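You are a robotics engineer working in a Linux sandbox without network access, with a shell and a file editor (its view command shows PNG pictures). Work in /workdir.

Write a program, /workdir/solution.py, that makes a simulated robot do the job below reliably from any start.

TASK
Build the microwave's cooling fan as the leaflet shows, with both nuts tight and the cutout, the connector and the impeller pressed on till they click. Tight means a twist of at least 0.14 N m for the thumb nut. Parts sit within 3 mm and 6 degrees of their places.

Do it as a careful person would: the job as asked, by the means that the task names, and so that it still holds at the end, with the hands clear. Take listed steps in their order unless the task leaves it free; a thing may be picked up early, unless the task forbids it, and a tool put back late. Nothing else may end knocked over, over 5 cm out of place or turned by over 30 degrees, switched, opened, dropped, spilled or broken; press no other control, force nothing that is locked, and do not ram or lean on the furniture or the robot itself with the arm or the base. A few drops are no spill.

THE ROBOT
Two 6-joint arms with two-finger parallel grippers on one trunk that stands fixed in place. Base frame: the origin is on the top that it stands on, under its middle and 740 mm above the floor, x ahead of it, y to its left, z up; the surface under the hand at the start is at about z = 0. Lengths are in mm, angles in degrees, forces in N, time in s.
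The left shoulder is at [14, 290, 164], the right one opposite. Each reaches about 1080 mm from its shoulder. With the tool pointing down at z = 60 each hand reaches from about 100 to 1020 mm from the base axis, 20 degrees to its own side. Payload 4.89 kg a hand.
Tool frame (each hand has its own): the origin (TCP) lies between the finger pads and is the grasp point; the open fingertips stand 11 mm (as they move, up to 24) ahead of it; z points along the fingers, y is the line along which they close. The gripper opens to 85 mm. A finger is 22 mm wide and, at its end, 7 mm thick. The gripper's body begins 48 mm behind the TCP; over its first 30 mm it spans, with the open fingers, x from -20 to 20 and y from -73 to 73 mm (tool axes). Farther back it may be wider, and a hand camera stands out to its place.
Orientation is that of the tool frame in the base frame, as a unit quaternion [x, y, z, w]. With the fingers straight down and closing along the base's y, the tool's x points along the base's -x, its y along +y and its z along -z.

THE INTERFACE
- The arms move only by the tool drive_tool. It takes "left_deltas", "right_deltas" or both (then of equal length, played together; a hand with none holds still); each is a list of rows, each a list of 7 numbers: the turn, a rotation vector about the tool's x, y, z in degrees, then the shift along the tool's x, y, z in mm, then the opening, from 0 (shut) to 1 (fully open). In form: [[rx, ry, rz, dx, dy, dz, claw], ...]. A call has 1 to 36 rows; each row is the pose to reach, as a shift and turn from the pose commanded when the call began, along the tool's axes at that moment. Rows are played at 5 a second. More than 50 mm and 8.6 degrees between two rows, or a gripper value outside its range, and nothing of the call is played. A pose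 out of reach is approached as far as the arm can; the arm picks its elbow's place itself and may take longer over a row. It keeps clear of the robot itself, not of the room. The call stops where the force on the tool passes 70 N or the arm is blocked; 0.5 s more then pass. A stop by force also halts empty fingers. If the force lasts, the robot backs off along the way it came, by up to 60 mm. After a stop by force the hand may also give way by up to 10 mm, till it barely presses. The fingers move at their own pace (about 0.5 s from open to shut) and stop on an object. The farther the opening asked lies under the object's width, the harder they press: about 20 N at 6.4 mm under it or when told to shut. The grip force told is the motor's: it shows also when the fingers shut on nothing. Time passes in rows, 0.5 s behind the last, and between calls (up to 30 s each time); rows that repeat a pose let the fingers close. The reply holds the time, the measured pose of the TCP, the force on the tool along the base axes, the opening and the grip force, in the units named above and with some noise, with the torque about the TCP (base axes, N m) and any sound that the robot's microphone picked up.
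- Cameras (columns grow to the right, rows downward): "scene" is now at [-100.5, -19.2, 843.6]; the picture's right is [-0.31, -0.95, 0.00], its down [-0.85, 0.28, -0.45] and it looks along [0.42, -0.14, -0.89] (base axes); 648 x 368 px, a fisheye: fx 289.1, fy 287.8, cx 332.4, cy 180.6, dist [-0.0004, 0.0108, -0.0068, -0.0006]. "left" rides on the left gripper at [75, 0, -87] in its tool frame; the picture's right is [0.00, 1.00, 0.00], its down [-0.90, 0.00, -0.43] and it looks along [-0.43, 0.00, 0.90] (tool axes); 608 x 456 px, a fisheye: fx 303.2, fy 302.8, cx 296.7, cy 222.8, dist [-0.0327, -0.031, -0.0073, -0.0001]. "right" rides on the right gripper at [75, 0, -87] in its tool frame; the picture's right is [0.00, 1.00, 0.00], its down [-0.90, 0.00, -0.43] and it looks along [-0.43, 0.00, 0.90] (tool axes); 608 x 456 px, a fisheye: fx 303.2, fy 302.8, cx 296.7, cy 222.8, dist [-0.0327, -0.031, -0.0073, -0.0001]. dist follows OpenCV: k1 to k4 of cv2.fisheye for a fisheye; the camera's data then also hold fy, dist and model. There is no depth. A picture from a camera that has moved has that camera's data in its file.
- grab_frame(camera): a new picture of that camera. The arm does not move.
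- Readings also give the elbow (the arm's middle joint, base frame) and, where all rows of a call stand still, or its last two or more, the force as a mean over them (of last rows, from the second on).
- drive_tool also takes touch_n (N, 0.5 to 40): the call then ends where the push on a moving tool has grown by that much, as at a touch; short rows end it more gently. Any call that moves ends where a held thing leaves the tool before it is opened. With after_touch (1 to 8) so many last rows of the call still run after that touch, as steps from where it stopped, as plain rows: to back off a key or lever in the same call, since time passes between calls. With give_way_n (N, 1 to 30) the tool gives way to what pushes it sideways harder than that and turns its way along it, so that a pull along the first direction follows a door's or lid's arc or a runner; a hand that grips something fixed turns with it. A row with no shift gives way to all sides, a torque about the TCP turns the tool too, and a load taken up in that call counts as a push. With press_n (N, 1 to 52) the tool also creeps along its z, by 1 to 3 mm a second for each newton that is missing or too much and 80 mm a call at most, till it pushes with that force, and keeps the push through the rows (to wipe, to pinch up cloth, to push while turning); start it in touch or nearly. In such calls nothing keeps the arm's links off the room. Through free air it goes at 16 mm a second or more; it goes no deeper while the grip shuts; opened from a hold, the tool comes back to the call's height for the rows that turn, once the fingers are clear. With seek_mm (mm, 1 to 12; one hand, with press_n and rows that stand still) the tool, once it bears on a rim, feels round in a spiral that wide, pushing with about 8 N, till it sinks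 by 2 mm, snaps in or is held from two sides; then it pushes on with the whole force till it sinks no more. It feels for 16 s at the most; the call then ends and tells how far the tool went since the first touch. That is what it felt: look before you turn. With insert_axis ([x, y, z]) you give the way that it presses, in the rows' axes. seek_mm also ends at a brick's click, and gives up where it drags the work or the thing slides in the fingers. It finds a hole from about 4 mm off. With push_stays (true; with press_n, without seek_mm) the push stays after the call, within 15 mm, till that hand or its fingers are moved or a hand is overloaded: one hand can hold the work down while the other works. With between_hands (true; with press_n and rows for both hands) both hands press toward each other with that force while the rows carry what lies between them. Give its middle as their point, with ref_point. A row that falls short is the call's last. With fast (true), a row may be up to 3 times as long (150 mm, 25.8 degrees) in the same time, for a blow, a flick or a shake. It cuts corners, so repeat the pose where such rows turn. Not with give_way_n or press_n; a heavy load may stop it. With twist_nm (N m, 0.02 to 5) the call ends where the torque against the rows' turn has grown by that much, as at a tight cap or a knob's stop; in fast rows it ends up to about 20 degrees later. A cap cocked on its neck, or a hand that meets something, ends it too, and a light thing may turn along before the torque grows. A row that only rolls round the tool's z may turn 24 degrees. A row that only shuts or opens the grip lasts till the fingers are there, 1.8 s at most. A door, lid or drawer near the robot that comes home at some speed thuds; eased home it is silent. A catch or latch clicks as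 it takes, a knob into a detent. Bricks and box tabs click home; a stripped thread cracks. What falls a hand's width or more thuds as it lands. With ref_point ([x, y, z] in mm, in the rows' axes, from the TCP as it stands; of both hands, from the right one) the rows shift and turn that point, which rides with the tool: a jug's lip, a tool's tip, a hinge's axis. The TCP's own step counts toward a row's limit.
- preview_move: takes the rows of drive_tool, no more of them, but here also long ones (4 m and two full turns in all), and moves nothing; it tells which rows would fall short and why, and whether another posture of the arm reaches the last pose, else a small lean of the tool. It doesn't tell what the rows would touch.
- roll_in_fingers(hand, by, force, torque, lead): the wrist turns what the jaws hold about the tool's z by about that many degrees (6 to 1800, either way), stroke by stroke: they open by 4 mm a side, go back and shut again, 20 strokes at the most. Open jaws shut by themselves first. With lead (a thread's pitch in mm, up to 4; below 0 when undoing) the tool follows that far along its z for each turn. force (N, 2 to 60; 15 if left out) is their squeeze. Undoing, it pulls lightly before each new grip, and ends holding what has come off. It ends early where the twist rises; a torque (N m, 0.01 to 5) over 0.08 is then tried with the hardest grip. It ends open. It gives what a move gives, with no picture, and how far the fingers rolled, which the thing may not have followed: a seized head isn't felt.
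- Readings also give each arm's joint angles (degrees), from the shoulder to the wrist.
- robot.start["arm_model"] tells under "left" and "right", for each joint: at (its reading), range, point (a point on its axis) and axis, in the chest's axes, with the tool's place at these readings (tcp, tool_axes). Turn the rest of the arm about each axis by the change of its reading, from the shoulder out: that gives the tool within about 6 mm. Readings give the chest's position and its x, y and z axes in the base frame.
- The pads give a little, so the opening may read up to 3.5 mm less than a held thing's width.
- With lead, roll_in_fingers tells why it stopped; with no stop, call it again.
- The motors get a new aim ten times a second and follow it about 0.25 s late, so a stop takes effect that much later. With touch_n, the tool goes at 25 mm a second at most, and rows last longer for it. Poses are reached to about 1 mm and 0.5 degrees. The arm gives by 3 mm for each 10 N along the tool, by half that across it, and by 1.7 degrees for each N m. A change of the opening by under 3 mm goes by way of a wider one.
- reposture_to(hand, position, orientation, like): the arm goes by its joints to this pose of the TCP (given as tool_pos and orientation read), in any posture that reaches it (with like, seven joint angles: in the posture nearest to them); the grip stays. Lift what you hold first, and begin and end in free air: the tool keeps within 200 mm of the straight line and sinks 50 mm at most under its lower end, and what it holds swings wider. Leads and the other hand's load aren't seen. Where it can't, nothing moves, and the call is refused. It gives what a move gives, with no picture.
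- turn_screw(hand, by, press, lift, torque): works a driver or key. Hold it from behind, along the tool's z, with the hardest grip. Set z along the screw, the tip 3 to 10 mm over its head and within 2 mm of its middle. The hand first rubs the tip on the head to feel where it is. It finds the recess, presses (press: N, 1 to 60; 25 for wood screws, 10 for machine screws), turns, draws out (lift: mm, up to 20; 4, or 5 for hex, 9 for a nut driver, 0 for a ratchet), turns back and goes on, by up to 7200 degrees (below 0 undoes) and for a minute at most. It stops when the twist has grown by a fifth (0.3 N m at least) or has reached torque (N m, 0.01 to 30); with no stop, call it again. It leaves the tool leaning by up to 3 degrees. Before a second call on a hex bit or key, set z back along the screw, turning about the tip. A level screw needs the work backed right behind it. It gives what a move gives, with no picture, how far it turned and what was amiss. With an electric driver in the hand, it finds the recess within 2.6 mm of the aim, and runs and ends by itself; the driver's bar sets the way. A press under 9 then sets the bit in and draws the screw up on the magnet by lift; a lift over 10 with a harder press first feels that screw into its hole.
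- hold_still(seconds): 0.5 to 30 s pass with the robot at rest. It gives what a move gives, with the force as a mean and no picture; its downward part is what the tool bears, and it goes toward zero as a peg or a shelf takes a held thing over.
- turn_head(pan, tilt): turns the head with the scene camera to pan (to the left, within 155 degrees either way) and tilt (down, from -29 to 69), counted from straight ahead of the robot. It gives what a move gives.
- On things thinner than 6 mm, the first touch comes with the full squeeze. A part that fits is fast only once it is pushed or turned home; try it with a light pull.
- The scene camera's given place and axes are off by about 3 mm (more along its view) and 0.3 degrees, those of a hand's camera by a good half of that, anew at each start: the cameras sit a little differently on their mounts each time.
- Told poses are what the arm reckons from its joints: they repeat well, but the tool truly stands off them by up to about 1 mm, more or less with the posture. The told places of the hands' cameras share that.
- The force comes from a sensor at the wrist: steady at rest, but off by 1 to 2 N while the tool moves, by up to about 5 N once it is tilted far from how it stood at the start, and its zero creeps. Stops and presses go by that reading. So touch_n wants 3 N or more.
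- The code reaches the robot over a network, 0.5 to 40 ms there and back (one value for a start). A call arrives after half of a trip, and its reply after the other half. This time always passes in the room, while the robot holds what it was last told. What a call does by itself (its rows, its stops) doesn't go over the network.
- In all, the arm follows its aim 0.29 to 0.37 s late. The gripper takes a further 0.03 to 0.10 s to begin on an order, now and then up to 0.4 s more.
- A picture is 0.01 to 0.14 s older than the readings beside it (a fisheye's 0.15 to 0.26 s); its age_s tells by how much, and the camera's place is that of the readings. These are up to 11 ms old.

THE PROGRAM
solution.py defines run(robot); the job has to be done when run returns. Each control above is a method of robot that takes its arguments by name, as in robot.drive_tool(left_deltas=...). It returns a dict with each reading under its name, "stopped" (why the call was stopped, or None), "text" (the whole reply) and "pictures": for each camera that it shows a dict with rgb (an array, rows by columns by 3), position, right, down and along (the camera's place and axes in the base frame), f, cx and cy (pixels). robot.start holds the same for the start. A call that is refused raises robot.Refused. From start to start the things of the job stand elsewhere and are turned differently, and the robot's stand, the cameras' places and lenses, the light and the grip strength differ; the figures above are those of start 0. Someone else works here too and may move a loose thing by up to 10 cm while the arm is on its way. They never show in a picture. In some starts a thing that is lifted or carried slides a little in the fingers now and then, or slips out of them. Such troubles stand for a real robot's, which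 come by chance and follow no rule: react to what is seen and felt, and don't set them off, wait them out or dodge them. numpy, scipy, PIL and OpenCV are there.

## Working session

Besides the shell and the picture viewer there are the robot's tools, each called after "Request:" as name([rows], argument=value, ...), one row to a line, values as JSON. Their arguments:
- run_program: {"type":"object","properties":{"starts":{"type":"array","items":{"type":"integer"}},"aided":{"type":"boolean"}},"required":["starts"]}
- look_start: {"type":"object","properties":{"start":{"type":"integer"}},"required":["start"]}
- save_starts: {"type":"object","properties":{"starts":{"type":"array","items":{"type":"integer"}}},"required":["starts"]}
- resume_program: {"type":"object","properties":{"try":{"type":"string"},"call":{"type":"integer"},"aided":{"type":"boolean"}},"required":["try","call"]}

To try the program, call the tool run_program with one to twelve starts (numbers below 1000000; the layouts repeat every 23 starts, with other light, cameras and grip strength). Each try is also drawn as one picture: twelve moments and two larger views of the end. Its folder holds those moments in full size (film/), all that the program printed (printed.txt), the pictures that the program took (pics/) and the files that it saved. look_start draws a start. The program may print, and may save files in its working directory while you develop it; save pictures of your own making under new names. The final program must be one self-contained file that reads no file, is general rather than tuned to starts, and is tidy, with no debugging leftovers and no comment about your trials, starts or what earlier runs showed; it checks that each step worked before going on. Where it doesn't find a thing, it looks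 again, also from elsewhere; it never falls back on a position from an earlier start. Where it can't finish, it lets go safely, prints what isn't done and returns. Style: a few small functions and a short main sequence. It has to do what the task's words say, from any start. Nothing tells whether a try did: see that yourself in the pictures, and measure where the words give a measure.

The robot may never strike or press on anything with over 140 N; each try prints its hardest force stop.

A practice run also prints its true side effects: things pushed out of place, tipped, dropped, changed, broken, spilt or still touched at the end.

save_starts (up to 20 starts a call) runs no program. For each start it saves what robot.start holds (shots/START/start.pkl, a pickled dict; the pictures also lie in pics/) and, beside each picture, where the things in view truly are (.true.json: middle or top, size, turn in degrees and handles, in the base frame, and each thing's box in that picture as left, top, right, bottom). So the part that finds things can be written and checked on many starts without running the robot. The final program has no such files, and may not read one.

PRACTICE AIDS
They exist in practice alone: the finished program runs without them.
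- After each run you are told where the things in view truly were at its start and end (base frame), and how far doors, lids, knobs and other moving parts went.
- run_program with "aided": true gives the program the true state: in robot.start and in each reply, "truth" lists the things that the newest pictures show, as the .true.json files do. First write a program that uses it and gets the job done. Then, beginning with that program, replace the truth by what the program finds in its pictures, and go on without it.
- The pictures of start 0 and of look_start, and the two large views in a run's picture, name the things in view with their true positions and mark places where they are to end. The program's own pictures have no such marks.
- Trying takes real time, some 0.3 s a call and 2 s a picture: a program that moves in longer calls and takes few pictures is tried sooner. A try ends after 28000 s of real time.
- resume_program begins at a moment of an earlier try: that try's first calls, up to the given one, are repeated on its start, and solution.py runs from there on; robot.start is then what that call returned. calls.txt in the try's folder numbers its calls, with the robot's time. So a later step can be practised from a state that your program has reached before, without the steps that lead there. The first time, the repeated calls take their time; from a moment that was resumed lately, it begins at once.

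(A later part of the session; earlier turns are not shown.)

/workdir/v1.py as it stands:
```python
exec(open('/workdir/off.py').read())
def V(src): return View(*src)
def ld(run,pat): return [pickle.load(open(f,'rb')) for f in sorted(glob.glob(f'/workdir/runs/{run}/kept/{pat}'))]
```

```bash
cd /workdir && cat src/c_parts.py; cat dev.py dev2.py dev4.py mk.sh tr.sh; cat inject.txt
```

```text
# ---------------------------------------------------------------- the fan's parts, each with its origin under its axis

CORNERS = (57.8, 61.8, 0), (-69.8, 61.8, 90), (-69.8, -61.8, 180), (57.8, -61.8, 270)
BASE = Shape(boxes=[(-86.8, 74.8, -84.6, 84.6, 0, 17.5), (34.4, 48.1, -15.8, 15.8, 20, 31)], step=3,
             lines=[np.vstack([circle(x, y, 8.2, 20, a, a + 90) for x, y, a in CORNERS] + [[(66, 61.8, 20)]])])
BRIDGE = Shape([(0, 0, 7.3, 12.5, 0, 8), (0, 30, 2.8, 8, 4, 8), (0, -30, 2.8, 8, 4, 8)],
               [(-7, 7, 10, 26.5, 4, 8), (-7, 7, -26.5, -10, 4, 8)], [circle(0, 0, 7.3, 8)])
BRIDGE_BACK = Shape([(0, 0, 3, 12.5, 0, 8), (30, 0, 2.8, 8, 4, 8), (-30, 0, 2.8, 8, 4, 8)],
                    [(10, 26.5, -7, 7, 4, 8), (-26.5, -10, -7, 7, 4, 8)])
BUSH = Shape([(0, 0, 2.6, 7, 0, 11.6)], step=1)
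SPACER = Shape([(0, 0, 2.7, 6, 0, 11.6)], step=1)
STATOR = Shape(boxes=[(-22, 50, -38, 38, 0, 16), (25.3, 56.3, 22.4, 25, -8.5, 23.7),
                      (25.3, 56.3, -25, -22.4, -8.5, 23.7), (27, 54, -22.6, 22.6, -6, 23.7),
                      (29.7, 52.5, 2.5, 20.5, 23.7, 28), (29.7, 52.5, -20.5, -2.5, 23.7, 28)],
               lines=[circle(0, 0, 15.7, 16), circle(0, 30, 2.85, 16), circle(0, -30, 2.85, 16),
                      oblong(31.8, 50.4, 4.6, 18.4, 28), oblong(31.8, 50.4, -18.4, -4.6, 28)], step=2)
ROTOR = Shape([(0, 0, 0, 2.5, 0, 76), (0, 0, 0, 14.4, 17, 33.2), (0, 0, 0, 7.3, 33.2, 43)])
NUT = Shape([(0, 0, 2.9, 10.5, 6.1, 15), (0, 0, 0, 5, 0, 6.1)], step=1)
NUT_BACK = Shape([(0, 0, 0, 10.5, 0, 8.7), (0, 0, 2.7, 5, 8.7, 15)], step=1)
CUTOUT = Shape(boxes=[(-9, 9, -6.5, 6.5, 0, 16.7)], lines=[circle(0, 0, 4.5, 17.8)], step=1)
STUB = [(x, 0, 13.5) for x in (12, 14, 16)]
CONNECTOR = Shape(boxes=[(-9, 9, -6.7, 6.7, 0, 17.2)], step=1, sheets=[STUB])
BLADE = [r * unit(angle) + (0, 0, z) for r, angle, z in ((13, -28, 14.2), (46.5, -27.1, 14.3), (56.3, -13.6, 17.8),
                                                         (56.3, 13.6, 24.8), (46.5, 27.1, 28.1), (13, 28, 28))]
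IMPELLER = Shape([(0, 0, 0, 12.9, 12, 40), (0, 0, 0, 4.6, 0, 12)],
                 lines=[apply(pose(yaw=yaw), BLADE) for yaw in range(0, 360, 72)], step=2,
                 sheets=[np.linspace(*apply(pose(yaw=yaw), [a, b]), 12) for yaw in range(0, 360, 72) for k in (0, 1)
                         for a, b in np.linspace((BLADE[k], BLADE[5 - k]), (BLADE[k + 1], BLADE[4 - k]), 10 - 7 * k)])
LEGS = 66.6 * unit(np.array([180, 60, -60]))
SHROUD = Shape([(0, 0, 58.7, 61.5, 78, 104)] + [(x, y, 0, 6.5, 0, 104) for x, y, _ in LEGS], step=3)

# What the hands keep clear of: the base with its studs and pegs, the leaflet, the arms' feet and the head's post.
FIXTURE = Shape([(0, y, 0, 2.5, 20, 83) for y in (30, -30)] + [(x, y, 0, 2.5, 20, 33) for x, y, _ in LEGS],
                [(-87, 75, -85, 85, 15, 20), (34, 48, -16, 16, 20, 31), (44, 75, -115, -85, 0, 21),
                 (-13, 13, -107, 107, 4, 9)], [oblong(-87, 75, -85, 85, z) for z in (0, 5, 10)], step=3)
FITTINGS = np.vstack([FIXTURE.cloud[FIXTURE.cloud[:, 2] > 21.5]]
                     + [circle(x, y, 3, 21) for x in (54, -66) for y in (58, -58)])
LEAFLET = Shape(lines=[[(s / 2, -218, s * 0.866), (s / 2, 218, s * 0.866)] for s in range(0, 310, 6)], step=6)
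LEAFLET_EDGE = Shape(lines=[[(40, -210, 69), (0, -210, 0), (0, 210, 0), (40, 210, 69)]], step=4)
POSTS = [Shape(lines=[circle(x, y, r, z) for z in range(0, 200, 5)], step=5)
         for x, y, r in ((60, 420, 76), (60, -420, 76), (0, 0, 55))]


def lying(shape, tilt=0, roll=0, z=0, yaw=0):
    """The shape's pose when rolled, tipped about y, turned, and laid on the height z, its middle over the origin."""
    T = pose(yaw=yaw) @ pose(turn=(0, tilt, 0)) @ pose(yaw=roll)
    return shifted(T, *-apply(T, shape.middle)[:2], z - apply(T, shape.points)[:, 2].min())


def up_to(lean):
    return sorted(range(-lean, lean + 1, 15), key=abs)


# A way to take a part: the point that the fingertips reach down to, the tool's yaw, the width between the pads, a cost,
# the span that the fingers have to pass if that is wider, the tool's leans, how far the shutting fingers turn the part,
# and whether the grip is rough and only serves to move the part.
Grip = collections.namedtuple("Grip", "point yaw width cost span leans turn rough",
                              defaults=[0, 0, up_to(45), 0, False])


class Kind:
    """A sort of part: how many there are, its shape, the turn after which it looks the same (0 if it is round),
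    the weights of its colours, its grips, how far the tool may lean to fit it, the ways it may lie
    (tilt, roll, height), its red spots, points on the stub of its lead, and the weights of the colours around it."""

    def __init__(self, name, count, shape, period, colours, grips, lean,
                 rests=((0, 0, 0),), red=(), stub=(), around=BARE):
        self.name, self.count, self.shape, self.period, self.colours = name, count, shape, period, colours
        self.grips, self.lean, self.red, self.stub = grips, lean, np.reshape(red, (-1, 3)), np.reshape(stub, (-1, 3))
        self.rests = [lying(shape, *rest) for rest in rests]
        self.spins = [pose(yaw=yaw) for yaw in range(0, 360, period or 15)]
        self.large, self.stride = shape.size > 90, min(600 / shape.size, 15)
        self.upright, self.falls, self.put, self.around = self, [], self.rests[0], around

    def may_fall(self, shape, rest, period, width, flip, point=(0, 0, 1.8)):
        """Adds a way to lie after a fall, as a kind of its own. It is put down tipped by the flip, to right it."""
        shape = Turned(shape, lying(shape, *rest))
        grips = [Grip(point, yaw, width, leans=up_to(60), rough=True) for yaw in (0, 180)]
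        fall = Kind(self.name, 0, shape, period, self.colours, grips, 0, stub=apply(shape.T, self.stub))
        fall.upright, fall.put = self, lying(shape, flip, z=6)
        self.falls.append(fall)


def square_or_askew(grip, turn, span):
    """The grip on a part with flat sides, as it is, and begun askew by this turn either way."""
    return [grip] + [grip._replace(cost=grip.cost + turn / 4, span=span, turn=sign * turn) for sign in (1, -1)]


def round_grips(z, width):
    """Grips on a small round part: in the middle of the pads, or near their edge."""
    return [Grip((x, 0, z), 0, width, abs(x), leans=up_to(15 if x else 45)) for x in (0, 5, -5)]


bridge = Kind("bearing bridge", 2, BRIDGE, 180, {GREY: 1, BLACK: 0.6}, lean=15,
              grips=[Grip((0, 0, 1.8), 90, 25)]
              + [Grip((0, 0, 1.8), 90 + sign * off, 25, off ** 2 / 150, span, rough=True)
                 for off, span in ((22, 28), (45, 44), (66, 72)) for sign in (1, -1)])
bush = Kind("bronze bush", 2, BUSH, 0, {THING: 0.6, GOLD: 0.7, RED: -0.3}, lean=15, around={THING: -0.8, WOOD: 0.3},
            grips=round_grips(6.5, 14) + [Grip((0, 0, 2), 0, 14, -3, rough=True)])
spacer = Kind("nylon spacer", 4, SPACER, 0, {GREY: 1, GOLD: -1}, lean=45, grips=round_grips(3, 12))
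stator = Kind("stator", 1, STATOR, 360, {THING: 0.7, GOLD: -1, WOOD: -0.3}, lean=0, around={THING: -0.3},
              grips=[Grip((18, 0, z), yaw, 76, z - 3) for yaw in (0, 180) for z in (3, 8)]
              + [Grip((17, 0, 7), yaw, 78.5, 10, rough=True) for yaw in (90, -90)],
              rests=[(-10, 0, 0), (0, 0, 10)], red=[(x, y, 26) for x in (31, 41, 51) for y in (4, 19)])
rotor = Kind("rotor", 1, ROTOR, 0, {GREY: 1, BLACK: 0.5}, lean=45, rests=[(0, 0, 0), (0, 0, 10), (90, 0, 0)],
             grips=[Grip((0, 0, 35.5), 0, 14.6, leans=up_to(30)), Grip((0, 0, 46), 0, 5, 6),
                    Grip((-6, 0, 14), 0, 28.8, leans=[90], rough=True)])
nut = Kind("thumb nut", 2, NUT, 0, {THING: 0.7, GOLD: 0.4, RED: -1, BLACK: -0.5, WOOD: -0.4}, lean=0,
           grips=[Grip((0, 0, 8.5), 0, 20), Grip((5, 0, 1.8), 0, 20, 1, rough=True)])
connector = Kind("motor connector", 1, CONNECTOR, 360, {BLACK: 1.1, GREY: 0.8}, lean=30, stub=STUB,
                 grips=[grip for yaw in (0, 180) for grip in square_or_askew(Grip((0, 0, 7), yaw, 13), 25, 20)])
cutout = Kind("thermal cutout", 1, CUTOUT, 180, {THING: 0.4, RED: 1}, lean=15,
              grips=[Grip((0, 0, 7), 90, 18), *square_or_askew(Grip((0, 0, 7), 0, 13, 5), 30, 21)])
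impeller = Kind("impeller", 1, IMPELLER, 72, {GOLD: 0.6, THING: 0.5, WOOD: -0.3}, lean=15,
                grips=[Grip((0, 0, 31), yaw, 26) for yaw in (0, 24, 48)], rests=[(0, 0, 0), (0, 0, 10)])
shroud = Kind("fan shroud", 1, SHROUD, 120, {BLACK: 1.2, GREY: 0.4}, lean=15,
              grips=[Grip(60.1 * unit(angle) + (0, 0, 95.5), angle + yaw, 2.5, abs(angle) / 10)
                     for angle in (0, 15, -15, 30, -30) for yaw in (90, -90)],
              rests=[(0, 0, 0), (78, 0, 0), (78, 60, 0)])
KINDS = [impeller, stator, shroud, bridge, rotor, cutout, nut, connector, bush, spacer]

bridge.may_fall(BRIDGE_BACK, [0], 180, 25, -110, (-2, 0, 1.8))
bush.may_fall(BUSH, [90], 180, 14, -75)
spacer.may_fall(SPACER, [90], 180, 12, -75)
nut.may_fall(NUT, [90], 360, 20, -90, (5, 0, 4))
nut.may_fall(NUT, [48], 360, 20, -48, (2, 0, 4))
nut.may_fall(NUT_BACK, [0], 0, 20, -90)
cutout.may_fall(CUTOUT, [90], 360, 13, -90, (2, 0, 3))
cutout.may_fall(CUTOUT, [90, 90], 360, 18, -90, (2, 0, 3))
cutout.may_fall(CUTOUT, [180], 180, 13, -90, (2, 0, 3))
connector.may_fall(CONNECTOR, [90, 180], 360, 13, -90, (2, 0, 3))
connector.may_fall(CONNECTOR, [180, 180], 360, 13, -90, (2, 0, 3))
connector.may_fall(CONNECTOR, [90, 90, 0, -90], 360, 17.5, -90, (1, 0, 3))
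connector.may_fall(CONNECTOR, [90, -90, 0, 90], 360, 17.5, -90, (1, 0, 3))


class Part:
    """One part: its pose, how surely it was seen, the width by which it is held, and whether it was moved aside."""

    def __init__(self, kind, T, score=np.inf, width=0.0, moved=False):
        self.kind, self.T, self.score, self.width, self.moved = kind, T, score, width, moved

    @property
    def cloud(self):
        return apply(self.T, self.kind.shape.cloud)

    @property
    def middle(self):
        return apply(self.T, self.kind.shape.middle)

    @property
    def doubtful(self):
        return self.score < 1.3


import pickle, os, time
np.set_printoptions(precision=2,suppress=True,linewidth=170)
def extra(rep): return ' / '.join(l for l in rep['text'].split('\n') if not l.startswith(('time','left_','right_','chest','head','left joints','right joints')))
def ps(T): return f"{T[:3,3]} yaw {yaw_of(T):.1f} lean {turn_of(pose(yaw=-yaw_of(T))@T@(DOWN if T[2,2]<0 else np.eye(4)))[:2]}"
_k=[0]
def show(tag,shape,T,views,S=300,covers=()):
    ims=[]
    for v in views:
        eye=apply(inv(T),v.camera[:3,3]); P,_=shape.edges(eye); uv=v.pixels(apply(T,P[~shape.hides(P,eye)]))
        lo=uv.min(0); hi=uv.max(0); sz=(hi-lo).max()*1.2+24; lo=(lo+hi)/2-sz/2; k=S/sz
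        M=np.array([[k,0,-lo[0]*k],[0,k,-lo[1]*k]])
        im=cv2.warpAffine(v.image.clip(0,255).astype(np.uint8),M,(S,S),flags=cv2.INTER_CUBIC)
        for p,ok in zip(uv,v.sees(uv)): cv2.circle(im,tuple(((p-lo)*k*8).astype(int).tolist()),5,(0,255,255) if ok else (255,0,255),-1,shift=3)
        im=im[::-1,::-1].copy(); cv2.putText(im,tag,(3,14),0,.45,(255,255,0)); ims.append(im)
    os.makedirs('fits',exist_ok=True); _k[0]+=1
    cv2.imwrite(f'fits/{_k[0]:03d}_{tag.split()[0]}.png',np.hstack(ims)[:,:,::-1])
BYNAME={k.name:k for k in KINDS}
def from_truth(t):
    k=BYNAME[t['name']]; c=np.array(t['centre']); yaw=t['yaw']+90
    T=pose(c,yaw)
    if k is stator: T=T@pose(turn=(0,-t['tilt'],0))
    mid=(k.shape.points.min(0)+k.shape.points.max(0))/2
    if k is connector: mid[0]=0
    return Part(k,T@pose(-mid))
def middle_of(p):
    mid=(p.kind.shape.points.min(0)+p.kind.shape.points.max(0))/2
    if p.kind is connector: mid[0]=0
    return apply(p.T,mid)
# ---- development wrapper
import traceback, re
_log=open('log.txt','w',buffering=1); _R=[None]
def L(*a): print(f'{_R[0].n:4d} {_R[0].t:5.0f}',*a,file=_log)
class TooLong(BaseException): pass
LIMIT=1500
class Spy2:
    def __init__(s,r,n=0): s.r=r; s.start=r.start; s.Refused=r.Refused; s.n=n; s.t=r.start['time']; s.truth=r.start.get('truth',[]); s.last={}; s.seen=[]; s.pv=collections.Counter()
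    def __getattr__(s,k):
        def f(**kw):
            if s.t>LIMIT: raise TooLong()
            rep=getattr(s.r,k)(**kw); s.n+=1; s.t=rep.get('time',s.t); s.last=rep
            if 'truth' in rep and k=='grab_frame': s.truth=rep['truth']; s.seen=s.seen[-9:]+[s.truth]
            e=extra(rep) if k not in('grab_frame','preview_move') else ''
            if k=='preview_move' and 'every row' not in rep['text']:
                m=re.search(r'(left|right) hand would.*?\(row (\d+): ([^;(]*)',rep['text']); s.pv[m.group(1)[0]+':'+m.group(3)[-12:] if m else rep['text'][:80]]+=1
            elif s.pv: L('   PV',dict(s.pv)); s.pv.clear()
            for a,b in (("; the commanded pose now lies on the row's line, as far along as the tool got",''),('the force on the tool changed by as much as was asked','touch'),('; the commanded pose is now the measured one',''),('it sank and bears again, or is held from two sides','sank'),('tool went since the first touch','went')): e=e.replace(a,b)
            e=re.sub(r'stops so far: \d+, the hardest at \d+ N( / )?','',e)
            if e and not (e.endswith('touch') and '/' not in e and kw.get('touch_n')==5): L('   >',e[:300])
            return rep
        return f
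def kn(k): return k.name.split()[-1]+('' if k is k.upright else '#%d'%k.upright.falls.index(k) if k in k.upright.falls else '#x')
def tru(part):
    c=[t for t in _R[0].truth if t['name']==part.kind.name]
    if not c: return ''
    m=middle_of(part); t=min(c,key=lambda t:norm(np.array(t['centre'])-m))
    return f"true-est {(t['centre']-m).round(1)} tilt {t['tilt']}"+(f" dyaw {wrap(t['yaw']+90-yaw_of(part.T),part.kind.period):.0f}" if part.kind.period else '')
def p3(T): return f"{T[:3,3].round(1)} y{yaw_of(T):.0f} t{tilt_of(T@DOWN if T[2,2]<-.3 else T):.1f}"
def wrapf(name,after=None,before=None,owner=None):
    f=getattr(owner,name) if owner else globals()[name]
    def g(*a,**k):
        t0=time.process_time(); b=before(*a,**k) if before else None
        r=f(*a,**k)
        if after: after(r,b,time.process_time()-t0,*a,**k)
        return r
    setattr(owner,name,g) if owner else globals().__setitem__(name,g)
_views=[]
wrapf('look',lambda r,b,dt,h:(_views.append(r),_views.__delitem__(slice(0,-4))),owner=Hand)
_vi=View.__init__
def _vi2(s,picture,mount=np.eye(4),tool=None,opening=0): _vi(s,picture,mount,tool,opening); s.src=(picture,mount,tool,opening)
View.__init__=_vi2
def keep(tag,*o): os.makedirs('kept',exist_ok=True); pickle.dump(o,open(f'kept/{_R[0].n:04d}_{tag}.pkl','wb'))
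def pp(parts): return [(p.kind.name,p.T) for p in parts]
wrapf('calibrate',lambda r,b,dt,s,h:(L('cal',h.name,r,'%.2f'%np.mean([share_met(BASE,h.base,v) for v in _views[-4:]]),p3(h.base),h.mount[:3,3].round(1),turn_of(h.mount).round(2)),keep('cal',[v.src for v in _views[-4:]],s.base)),owner=Bench)
wrapf('survey',lambda r,b,dt,s:keep('survey',[[v.src for v in vs] for vs in r],_R[0].seen),owner=Bench)
def _stock(r,b,dt,s,rounds):
    L('stock %.0fs'%dt,' '.join(f'{p.kind.name.split()[-1]}({p.middle[0]:.0f},{p.middle[1]:.0f},{p.T[2,3]:.0f},t{tilt_of(p.T):.0f}|{p.score:.2f})' for p in s.loose),'MISSING',[k.name for k,n in s.missing().items() if n])
    keep('stock',[[v.src for v in vs] for vs in rounds],[h.mount for h in s.hands],s.base,s.leaflet,pp(s.built))
wrapf('take_stock',_stock,owner=Bench)
def _near(r,b,dt,s,point):
    L('near',np.round(point),[(kn(p.kind),p3(p.T),round(float(p.score),2),tru(p)) for p in s.loose[b:]],'TRUTH',[(t['centre'],t.get('tilt')) for t in _R[0].truth if t['name'] in BYNAME and s.missing()[BYNAME[t['name']]]and norm(np.array(t['centre'])-point)<260])
    keep('near',[v.src for v in _views[-3:]],point,s.base,s.leaflet,pp(s.built),pp(s.loose[:b]),_R[0].truth)
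wrapf('search_near',_near,lambda s,p:len(s.loose),owner=Bench)
def _sb(r,b,dt,s,kind):
    L('onbase %.0fs'%dt,kind.name,[(kn(p.kind),p3(p.T),round(float(p.score),2),tru(p)) for p in s.loose[b:]],'TRUTH',[(t['centre'],t.get('tilt')) for t in _R[0].truth if t['name']==kind.name])
    keep('onbase',[v.src for v in _views[-4:]],kind.name,s.base,s.leaflet,pp(s.built),pp(s.loose[:b]),_R[0].truth)
wrapf('search_base',_sb,lambda s,k:len(s.loose),owner=Bench)
wrapf('choose',lambda r,b,dt,*a:L('plan %.0fs'%dt,*(['none'] if r is None else [kn(r.part.kind),'%.1f'%r.cost,r.hand.name,'w',r.grip.width,r.opening,p3(r.pick),'|',p3(r.seat@r.hold)])))
_insp=inspect
def inspect(bench,plan):
    T0=plan.part.T
    try: return _insp(bench,plan)
    finally:
        p=plan.part; L('seen',kn(p.kind),p3(p.T),'d',(p.T-T0)[:3,3].round(1),'sh %.2f %.2f'%tuple(share_met(p.kind.shape,p.T,v) for v in _views[-2:]),tru(p))
        show('seen',p.kind.shape,p.T,_views[-2:],200); keep('seen',[v.src for v in _views[-2:]],p.kind.name,T0,_R[0].truth)
wrapf('grip',lambda r,b,dt,h,o:L('shut',h.opening,p3(h.tool)) if o==0 else None,owner=Hand)
wrapf('grab',lambda r,b,dt,bench,plan,pick:None)
def _sight(r,b,dt,bench,h,with_load):
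    p=Part(h.load.kind,h.tool@h.load.T); L('sight','d',(h.load.T-b)[:3,3].round(1),turn_of(h.load.T@inv(b)).round(1),'sh %.2f'%share_met(p.kind.shape,p.T,_views[-1]),'base',(r-h.base)[:2,3].round(1),tru(p))
    show('held',p.kind.shape,p.T,_views[-1:],200); keep('held',_views[-1].src,p.kind.name,b,h.base,pp(bench.built),_R[0].truth)
wrapf('sight',_sight,lambda bench,h,with_load:h.load.T)
wrapf('lower',lambda r,b,dt,h,seat,below=3:L('lower',(inv(seat)@h.tool@h.load.T)[:3,3].round(1)))
wrapf('press',lambda r,b,dt,h,f,**k:L('press',f,h.tool[:3,3]-b,_R[0].last[h.name+'_wrist_force'],_R[0].last.get('heard')),lambda h,f,**k:h.tool[:3,3],owner=Hand)
wrapf('set_down',lambda r,b,dt,bench,h,*a:L('setdown',kn(bench.loose[-1].kind),p3(bench.loose[-1].T)))
def _conf(r,b,dt,bench,h,p,least=0):
    T,q=fit(p.kind.shape,p.T,_views[-1:],(1.5,1.5,0,0,0,1),(4,3,2,1.5),[(o.kind.shape,o.T) for o in bench.built[:-1]])
    L('confirm',r,'%.2f'%q,(T-p.T)[:2,3].round(1),tru(p)); show('put',p.kind.shape,p.T,_views[-1:],200); keep('put',_views[-1].src,p.kind.name,p.T,h.base,pp(bench.built[:-1]),_R[0].truth)
wrapf('confirm',_conf)
wrapf('feasible',lambda r,b,dt,p,rel:print(int(r),p.hand.name[0],p.part.kind.name.split()[-1],p.pick[:3,3].round(),p.hand.stance(p.pick).round(),'' if r else re.sub(r'(\d+, )+','',extra(_R[0].last))[24:110],file=_pv))
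_pv=open('pv.txt','w',buffering=1); _T0=time.time(); cv2.setNumThreads(1)
def _rec(bench,step,t,n): L('TROUBLE',t)
wrapf('recover',None,_rec)
def _asm(bench,step):
    L('=====',step.name)
    pickle.dump((STEPS.index(step),[(h.mount,h.base) for h in bench.hands],bench.base,bench.leaflet,bench.covered,bench.fixed,bench.clutter,pp(bench.loose),pp(bench.built)),open(f'st_{_R[0].n}.pkl','wb'))
wrapf('assemble',None,_asm)
_run=run
def print(*a,**k):
    import builtins
    if 'file' in k: builtins.print(*a,**k)
    elif not str(a[0]).endswith('is on') and 'trying again' not in str(a[0]): builtins.print(*a,**k); L(*a)
def run(robot):
    global STEPS
    if robot.start['time']>.5:
        d,n=min((l.split() for l in open('/workdir/resume.txt')),key=lambda e:abs(float(next(l for l in open(f'/workdir/runs/{e[0]}/calls.txt') if l.split()[0]==e[1]).split()[1])-robot.start['time'])); _R[0]=Spy2(robot,int(n))
        k,hs,*st,loose,built=pickle.load(open(f'/workdir/runs/{d}/st_{n}.pkl','rb')); globals()['LIMIT']=robot.start['time']+SPAN
        def ready(b):
            for h,x in zip(b.hands,hs): h.mount,h.base=x
            b.base,b.leaflet,b.covered,b.fixed,b.clutter=st; b.loose,b.built=[[Part(BYNAME[n],T) for n,T in l] for l in (loose,built)]
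        Bench.get_ready=ready; _a=assemble
        globals()['assemble']=lambda bench,step:_a(bench,step) if k<=STEPS.index(step)<min(END,k+MORE) else None
    else:
        _R[0]=Spy2(robot); _a=assemble
        globals()['assemble']=lambda bench,step:_a(bench,step) if STEPS.index(step)<END else None
    try: _run(_R[0])
    except TooLong: print('too long')
    except Exception: L(traceback.format_exc()); raise
    L('END')
END=99; MORE=99; SPAN=200
# ---- drops parts on purpose
import random
_start=int(re.search(r'start(\d+)',os.getcwd()).group(1)) if 'start' in os.getcwd() else 0
_inject=eval(open('/workdir/inject.txt').read()).get(_start,{})
_ins=insert
def insert(bench,hand,step,seat):
    f=_inject.pop(STEPS.index(step),None)
    if f is not None:
        relief=bench.relief(); goal=hand.above(shifted(hand.base@seat,z=step.entry+12)@inv(hand.load.T),relief)
        r=hand.route(hand.tool,goal,relief)
        if f>0: hand.drive(r[:max(1,round(f*len(r)))])
        L('INJECT',f,p3(hand.tool@hand.load.T)); hand.grip(min(hand.load.width+8,85)); hand.drive([hand.tool]*2,0); hand.check_load()
    return _ins(bench,hand,step,seat)
#!/bin/bash
cd /workdir; cat src/[a-y]_*.py "$@" > solution.py; python3 -m py_compile solution.py
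#!/bin/bash
# tr.sh run starts... : troubles only
r=$1; shift; for s in "$@"; do echo "#### $s"; grep -E "^ *[0-9]+ +[0-9]+ (TROUBLE|INJECT|near|onbase|seat|Stopped|stock.*MISSING \['|Traceback)" runs/${r}_start$s/log.txt | sed -E 's/ +/ /g; s/\[ /[/g; s/true-est/te/; s/bearing |nylon |bronze |thumb |motor |thermal |fan //g; s/stock .*MISSING/stock MISSING/' | cut -c1-150 | head -${N:-16}; done
{105:{5:.5,12:.5},107:{4:.5,10:.7},108:{3:.9,14:.6},109:{8:.8,13:.4},110:{1:.6,15:.5},113:{12:0,11:.3},114:{5:0,9:.9}}
```

```bash
cd /workdir && cat src/b_edges.py
```

```text
# ---------------------------------------------------------------- shapes and their fit to pictures


class Shape:
    """A thing made of upright tubes (x, y, inner radius, outer radius, z0, z1), boxes
    (x0, x1, y0, y1, z0, z1), further lines and sheets of points. It has points along its edges and a cloud all over."""

    def __init__(self, tubes=(), boxes=(), lines=(), step=1.5, sheets=()):
        self.tubes, self.boxes, self.step = tubes, boxes, step
        lines = list(lines)
        for x, y, inner, outer, z0, z1 in tubes:
            lines += [circle(x, y, outer, z0), circle(x, y, outer, z1)] + [circle(x, y, inner, z1)] * bool(inner)
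        for x0, x1, y0, y1, z0, z1 in boxes:
            lines += [oblong(x0, x1, y0, y1, z) for z in (z0, z1)]
            lines += [[(x, y, z0), (x, y, z1)] for x in (x0, x1) for y in (y0, y1)]
        self.points, self.tangents = self.sample(lines)
        self.size = norm(np.ptp(self.points, axis=0))
        low, high = self.points.min(0), self.points.max(0)
        self.middle = np.r_[self.points[:, :2].mean(0), (low[2] + high[2]) / 2]
        grid = np.mgrid[tuple(slice(a + 0.1, b, 3) for a, b in zip(low, high))].reshape(3, -1).T
        self.cloud = np.vstack([self.points, *sheets, grid[self.holds(grid, 0) & ~self.holds(grid, -3)]])

    def sample(self, lines):
        points, tangents = [np.zeros((0, 3))], [np.zeros((0, 3))]
        for line in map(np.array, lines):
            run = np.r_[0, np.cumsum(norm(np.diff(line, axis=0), axis=1))]
            count = max(int(run[-1] / self.step + 0.37), 1)
            at = (np.arange(count) + 0.5) * run[-1] / count
            a, b = (np.stack([np.interp(at + d, run, c) for c in line.T], 1) for d in (-0.05, 0.05))
            points.append((a + b) / 2)
            tangents.append((b - a) * 10)
        return np.vstack(points), np.vstack(tangents)

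    def holds(self, points, margin=-0.25):
        """Which points lie within the shape, grown by the margin."""
        x, y, z = np.moveaxis(points, -1, 0)
        hit = np.zeros(x.shape, bool)
        for cx, cy, inner, outer, z0, z1 in self.tubes:
            r = np.hypot(x - cx, y - cy)
            hit |= (r < outer + margin) & (r > inner - margin - (inner == 0)) & (z > z0 - margin) & (z < z1 + margin)
        for x0, x1, y0, y1, z0, z1 in self.boxes:
            hit |= ((x > x0 - margin) & (x < x1 + margin) & (y > y0 - margin) & (y < y1 + margin)
                    & (z > z0 - margin) & (z < z1 + margin))
        return hit

    def hides(self, points, eye):
        """Which points the shape hides from the eye."""
        way = eye - points
        way /= norm(way, axis=1, keepdims=True)
        return self.holds(points[:, None] + way[:, None] * (np.linspace(0, 1, 48) ** 2 * self.size)[:, None]).any(1)

    def edges(self, eye):
        """Points and tangents of all edges, with the tubes' outlines as the eye sees them."""
        lines = []
        for x, y, _, r, z0, z1 in self.tubes:
            toward = np.degrees(np.arctan2(eye[1] - y, eye[0] - x))
            spread = np.degrees(np.arccos(min(r / (np.hypot(eye[0] - x, eye[1] - y) + 1e-6), 1)))
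            lines += [[r * unit(toward + s) + (x, y, z) for z in (z0, z1)] for s in (spread, -spread)]
        points, tangents = self.sample(lines)
        return np.vstack([self.points, points]), np.vstack([self.tangents, tangents])


class Turned(Shape):
    """A shape at the pose T."""

    def __init__(self, shape, T):
        self.shape, self.T, self.size = shape, T, shape.size
        self.points, self.cloud, self.middle = apply(T, shape.points), apply(T, shape.cloud), apply(T, shape.middle)

    def holds(self, points):
        return self.shape.holds(apply(inv(self.T), points))

    def edges(self, eye):
        points, tangents = self.shape.edges(apply(inv(self.T), eye))
        return apply(self.T, points), tangents @ self.T[:3, :3].T


def circle(x, y, r, z, start=0, end=360):
    return r * unit(np.linspace(start, end, 73)) + (x, y, z)


def oblong(x0, x1, y0, y1, z):
    return [(x0, y0, z), (x1, y0, z), (x1, y1, z), (x0, y1, z), (x0, y0, z)]


def fingertip(opening):
    """How far the fingertips stand ahead of the tool's origin."""
    return np.sqrt(57.15 ** 2 - (opening / 2 - 4.9) ** 2) - 32.8


def gripper_boxes(opening):
    """Boxes round the pads, the fingers, their links and the palm, in the tool frame."""
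    y, tip = opening / 2, fingertip(opening)
    half = [(11, y, y + 7.5, tip - 38, tip), (11, y + 7, y + 14, tip - 45, tip - 18),
            (14, y, y + 32, tip - 58, tip - 33), (20, y / 2, y / 2 + 50, -62, tip - 50), (24, 0, 60, -80, -48)]
    return [(-x, x, *sorted((s * y0, s * y1)), z0, z1) for x, y0, y1, z0, z1 in half for s in (1, -1)]


def corners(box):
    return np.array([(x, y, z) for x in box[:2] for y in box[2:4] for z in box[4:]], float)


THING, GREY, BLACK, GOLD, RED, WOOD, EDGE = range(7)
BARE = {THING: -0.8, WOOD: 0.6}  # weights of these colours that favour bare mat or wood


class View:
    """A fisheye picture with the camera's pose and a mask of the pixels that the gripper leaves free."""

    def __init__(self, picture, mount=np.eye(4), tool=None, opening=0):
        self.lens = {key: picture[key] for key in ("f", "fy", "cx", "cy", "dist")}
        self.image = cv2.GaussianBlur(picture["rgb"].astype(np.float32), (0, 0), 0.6)
        axes = Rotation.from_matrix(np.stack([picture[key] for key in ("right", "down", "along")], 1))
        self.told = pose(picture["position"], turn=axes.as_rotvec(degrees=True))
        self.camera = self.told @ mount
        self.free = np.zeros(self.image.shape[:2], np.uint8)
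        cv2.circle(self.free, (int(picture["cx"]), int(picture["cy"])), int(0.47 * self.free.shape[1]), 1, -1)
        self.free[:3] = self.free[-3:] = 0
        if tool is not None:
            self.free[-50:] = 0
            for box in gripper_boxes(opening):
                hull = cv2.convexHull(self.pixels(apply(tool, corners(box))).round().astype(np.int32))
                cv2.fillConvexPoly(self.free, hull, 0)

    def grain(self):
        """For each pixel: how clear an edge runs there, with the doubled angle of its normal."""
        slope = np.stack(np.gradient(self.image, axis=(1, 0)), -1)
        grain = doubled(slope).sum(2) / ((slope ** 2).sum((2, 3))[..., None] + 6 ** 2)
        return cv2.GaussianBlur(grain * self.free[..., None], (0, 0), 1.0)

    def colours(self):
        """For each pixel, how far it is of each colour (0 to 255), judged against the mat. What is not mat is THING."""
        shades = np.log(self.image + 8)
        pixels = np.stack(np.mgrid[:shades.shape[1]:6, :shades.shape[0]:6], -1).reshape(-1, 2)
        sample = read(shades, pixels[self.sees(pixels) & (self.rays(pixels)[:, 2] < -0.6)])
        green = 2 * sample[:, 1] - sample[:, 0] - sample[:, 2]
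        red, light, blue = np.moveaxis(shades - np.median(sample[green > np.percentile(green, 90) - 0.1], 0), -1, 0)
        red, blue = red - light, blue - light
        pale = ramp(red, 0.03, 0.1) * ramp(light, 0.25, 0.45)
        thing = np.max([ramp(red + blue, 0.04, 0.17), ramp(red, 0.08, 0.2), pale], 0)
        plain = thing * ramp(red - blue, 0.35, 0.15)
        black = plain * ramp(light, -0.25, -0.55)
        gold = ramp(blue, -0.2, -0.45) * thing
        ruby = ramp(red + blue, 0.35, 0.65)
        wood = ramp(red, 0.2, 0.3) * (1 - ruby) * ramp(blue, -0.5, -0.35)
        edge = norm(self.grain, axis=2)
        return (255 * np.dstack([thing, plain - black, black, gold, ruby, wood, edge])).astype(np.uint8)

    def bend(self, angle):
        return np.polyval([*self.lens["dist"][::-1], 1], angle ** 2)

    def pixels(self, points):
        x, y, z = np.moveaxis(apply(inv(self.camera), points), -1, 0)
        r = np.hypot(x, y) + 1e-9
        angle = np.minimum(np.arctan2(r, z), 1.4)
        scale = angle * self.bend(angle) / r
        lens = self.lens
        return np.stack([lens["cx"] + lens["f"] * scale * x, lens["cy"] + lens["fy"] * scale * y], -1)

    def rays(self, pixels):
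        lens = self.lens
        xy = (np.asarray(pixels, float) - (lens["cx"], lens["cy"])) / (lens["f"], lens["fy"])
        angle = r = norm(xy, axis=-1, keepdims=True) + 1e-9
        for _ in range(10):
            angle = r / self.bend(np.minimum(angle, 1.2))
        return np.concatenate([xy * np.sin(angle) / r, np.cos(angle)], -1) @ self.camera[:3, :3].T

    def sees(self, pixels):
        return read(self.free, pixels, cv2.INTER_NEAREST) > 0


def read(image, pixels, how=cv2.INTER_LINEAR):
    """The image's values at a list or a table of pixels."""
    table = pixels.astype(np.float32).reshape(len(pixels), -1, 2)
    return cv2.remap(image, table, None, how).reshape(pixels.shape[:-1] + image.shape[2:])


def ramp(value, start, end):
    return np.clip((value - start) / (end - start), 0, 1)


def doubled(ways):
    x, y = ways[..., 0], ways[..., 1]
    return np.stack([x * x - y * y, 2 * x * y], -1)


def seek_edges(image, pixels, normals, reach):
    """For each pixel: how far along its normal the likeliest edge lies, and how clear that is (0 to 1)."""
    steps = np.arange(-reach - 1, reach + 1.01, 0.5)
    across = pixels[:, None] + steps[:, None] * normals[:, None]
    along = normals[:, None, ::-1] * (1, -1)
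    profile = sum(read(image, across + d * along, cv2.INTER_CUBIC) for d in (-1, 0, 1)) / 3
    slope = norm(profile[:, 2:] - profile[:, :-2], axis=2)
    before, here, after, steps = slope[:, :-2], slope[:, 1:-1], slope[:, 2:], steps[2:-2]
    merit = ((here >= before) & (here > after)) * np.sqrt(here) * np.exp(-(steps / reach) ** 2)
    best = np.arange(len(pixels)), merit.argmax(1)
    a, b, c = before[best], here[best], after[best]
    found = merit[best] > 0
    offset = steps[best[1]] + 0.25 * (a - c) / np.minimum(a - 2 * b + c, -1e-6)
    return found * offset, found * b ** 2 / (b ** 2 + 8 ** 2)


def outline(shape, T, view, covers=()):
    """The shape's edge points that the view shows, their pixels, the pixels' slopes by the points, and the normals."""
    eye = view.camera[:3, 3]
    points, tangents = shape.edges(apply(inv(T), eye))
    shown = view.sees(view.pixels(apply(T, points)))
    for cover, at in [(shape, T), *covers]:
        shown[shown] = ~cover.hides(apply(inv(at) @ T, points[shown]), apply(inv(at), eye))
    points, tangents = apply(T, points[shown]), tangents[shown] @ T[:3, :3].T
    pixels = view.pixels(points)
    slopes = np.stack([view.pixels(points + 0.01 * axis) - pixels for axis in np.eye(3)], 2) / 0.01
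    along = np.einsum("nij,nj->ni", slopes, tangents)
    return points, pixels, slopes, along[:, ::-1] * (1, -1) / (norm(along, axis=1, keepdims=True) + 1e-9)


def scan(shape, poses, views, span, count=3, covers=()):
    """Shifts each of the poses about over the table, by up to the span; returns those that meet the most edges."""
    shifts = np.mgrid[-span:span + 1, -span:span + 1, :1].reshape(3, -1).T
    scores = np.zeros((len(poses), len(shifts)))
    for (k, T), view in itertools.product(enumerate(poses), views):
        _, pixels, slopes, normals = outline(shape, T, view, covers)
        if len(pixels):
            grain = read(view.grain, pixels[:, None] + shifts @ slopes.transpose(0, 2, 1))
            scores[k] += np.einsum("nsk,nk->s", grain, doubled(normals)) / max(len(pixels), 20)
    cube = scores.reshape(len(poses), 2 * span + 1, -1)
    peaks = np.where(cube == ndimage.maximum_filter(cube, (1, 3, 3)), cube, -9).ravel().argsort()[::-1][:count]
    return [shifted(poses[peak // len(shifts)], *shifts[peak % len(shifts)]) for peak in peaks]


def edge_terms(shape, T, view, reach, covers):
    """Edge offsets in one view, their weights, and their slopes by a motion of the thing and of the camera."""
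    points, pixels, slopes, normals = outline(shape, T, view, covers)
    if not len(points):
        return np.zeros(0), np.zeros(0), np.zeros((0, 12))
    offsets, weights = seek_edges(view.image, pixels, normals, reach)
    pull = np.einsum("ni,nij->nj", normals, slopes)

    def by_motion(frame):
        local = pull @ frame[:3, :3]
        return np.hstack([local, np.radians(np.cross(apply(inv(frame), points), local))])

    return offsets, weights, np.hstack([by_motion(T), -by_motion(view.camera)])


def fit(shape, T, views, spread, reaches=(6, 4, 3, 2, 1.5, 1.5), covers=(), pivot=np.eye(4)):
    """Moves the pose T till the shape's edges lie on those in the views; returns it with the share of edges met.
    The spread tells how far it may shift and turn in the frame T @ pivot. With six figures more, the views'
    cameras are corrected on their mount too."""
    stiffness = 1 / np.r_[spread, np.zeros(12 - len(spread))].clip(1e-4) ** 2
    total, lever = np.zeros(12), np.eye(12)
    back = inv(pivot)[:3, :3]
    lever[:3, :3] = lever[3:6, 3:6] = back.T
    lever[:3, 3:6] = np.radians(np.cross(pivot[:3, 3], back).T)
    for reach in reaches:
        offsets, weights, slopes = map(np.concatenate, zip(*(edge_terms(shape, T, v, reach, covers) for v in views)))
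        slopes, step = slopes @ lever, np.zeros(12)
        for _ in range(4):
            trust = weights / (1 + ((offsets - slopes @ step) / (0.3 * reach)) ** 2) ** 2
            step = np.linalg.solve(slopes.T @ (slopes * trust[:, None]) + np.diag(stiffness),
                                   slopes.T @ (trust * offsets) - stiffness * total)
        total += step
        T = T @ pivot @ pose(step[:3], turn=step[3:6]) @ inv(pivot)
        for view in views if len(spread) > 6 else ():
            view.camera = view.camera @ pose(step[6:9], turn=step[9:])
    return T, np.sum(weights * (abs(offsets) < 1)) / max(len(offsets), 20)


def share_met(shape, T, view):
    return fit(shape, T, [view], (0.5, 0.5, 0.5), (2, 1.5))[1]
```

```bash
cd /workdir && (time OMP_NUM_THREADS=1 timeout 280 python3 e12.py 1 3 2>&1 | cut -c1-170 | head -50) & (cd /workdir && time OMP_NUM_THREADS=1 timeout 280 python3 e9.py 4 2>&1 | cut -c1-200 | head -30); wait
```

```text
1: |ASIDE bridge(128,295) c44 t45/45 |ASIDE nut(155,-260) c15 t15/15 |ASIDE impeller(230,-437) c17 t30/30
3: | bridge(182,244) c29 t15/15 |ASIDE bridge(113,280) c19 t30/30 |ASIDE nut(79,-296) c24 t45/45 |ASIDE cutout(138,-298) c28 t30/30
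4 16  | low 1.35 rej [('bush', [196.0, -292.0], 1.26), ('nut', [143.0, 292.0], 1.07)] 91s 290 MB
real	0m28.665s
user	0m26.684s
sys	0m0.214s

real	1m32.701s
user	1m29.594s
sys	0m0.262s
```

```bash
cd /workdir && echo '{130:{1:.4,10:.5},131:{3:.5,14:.4},132:{8:.5,13:.3},137:{5:.3,9:.5}}' > inject.txt && ./mk.sh dev.py dev2.py dev4.py
```

```text
(no output)
```

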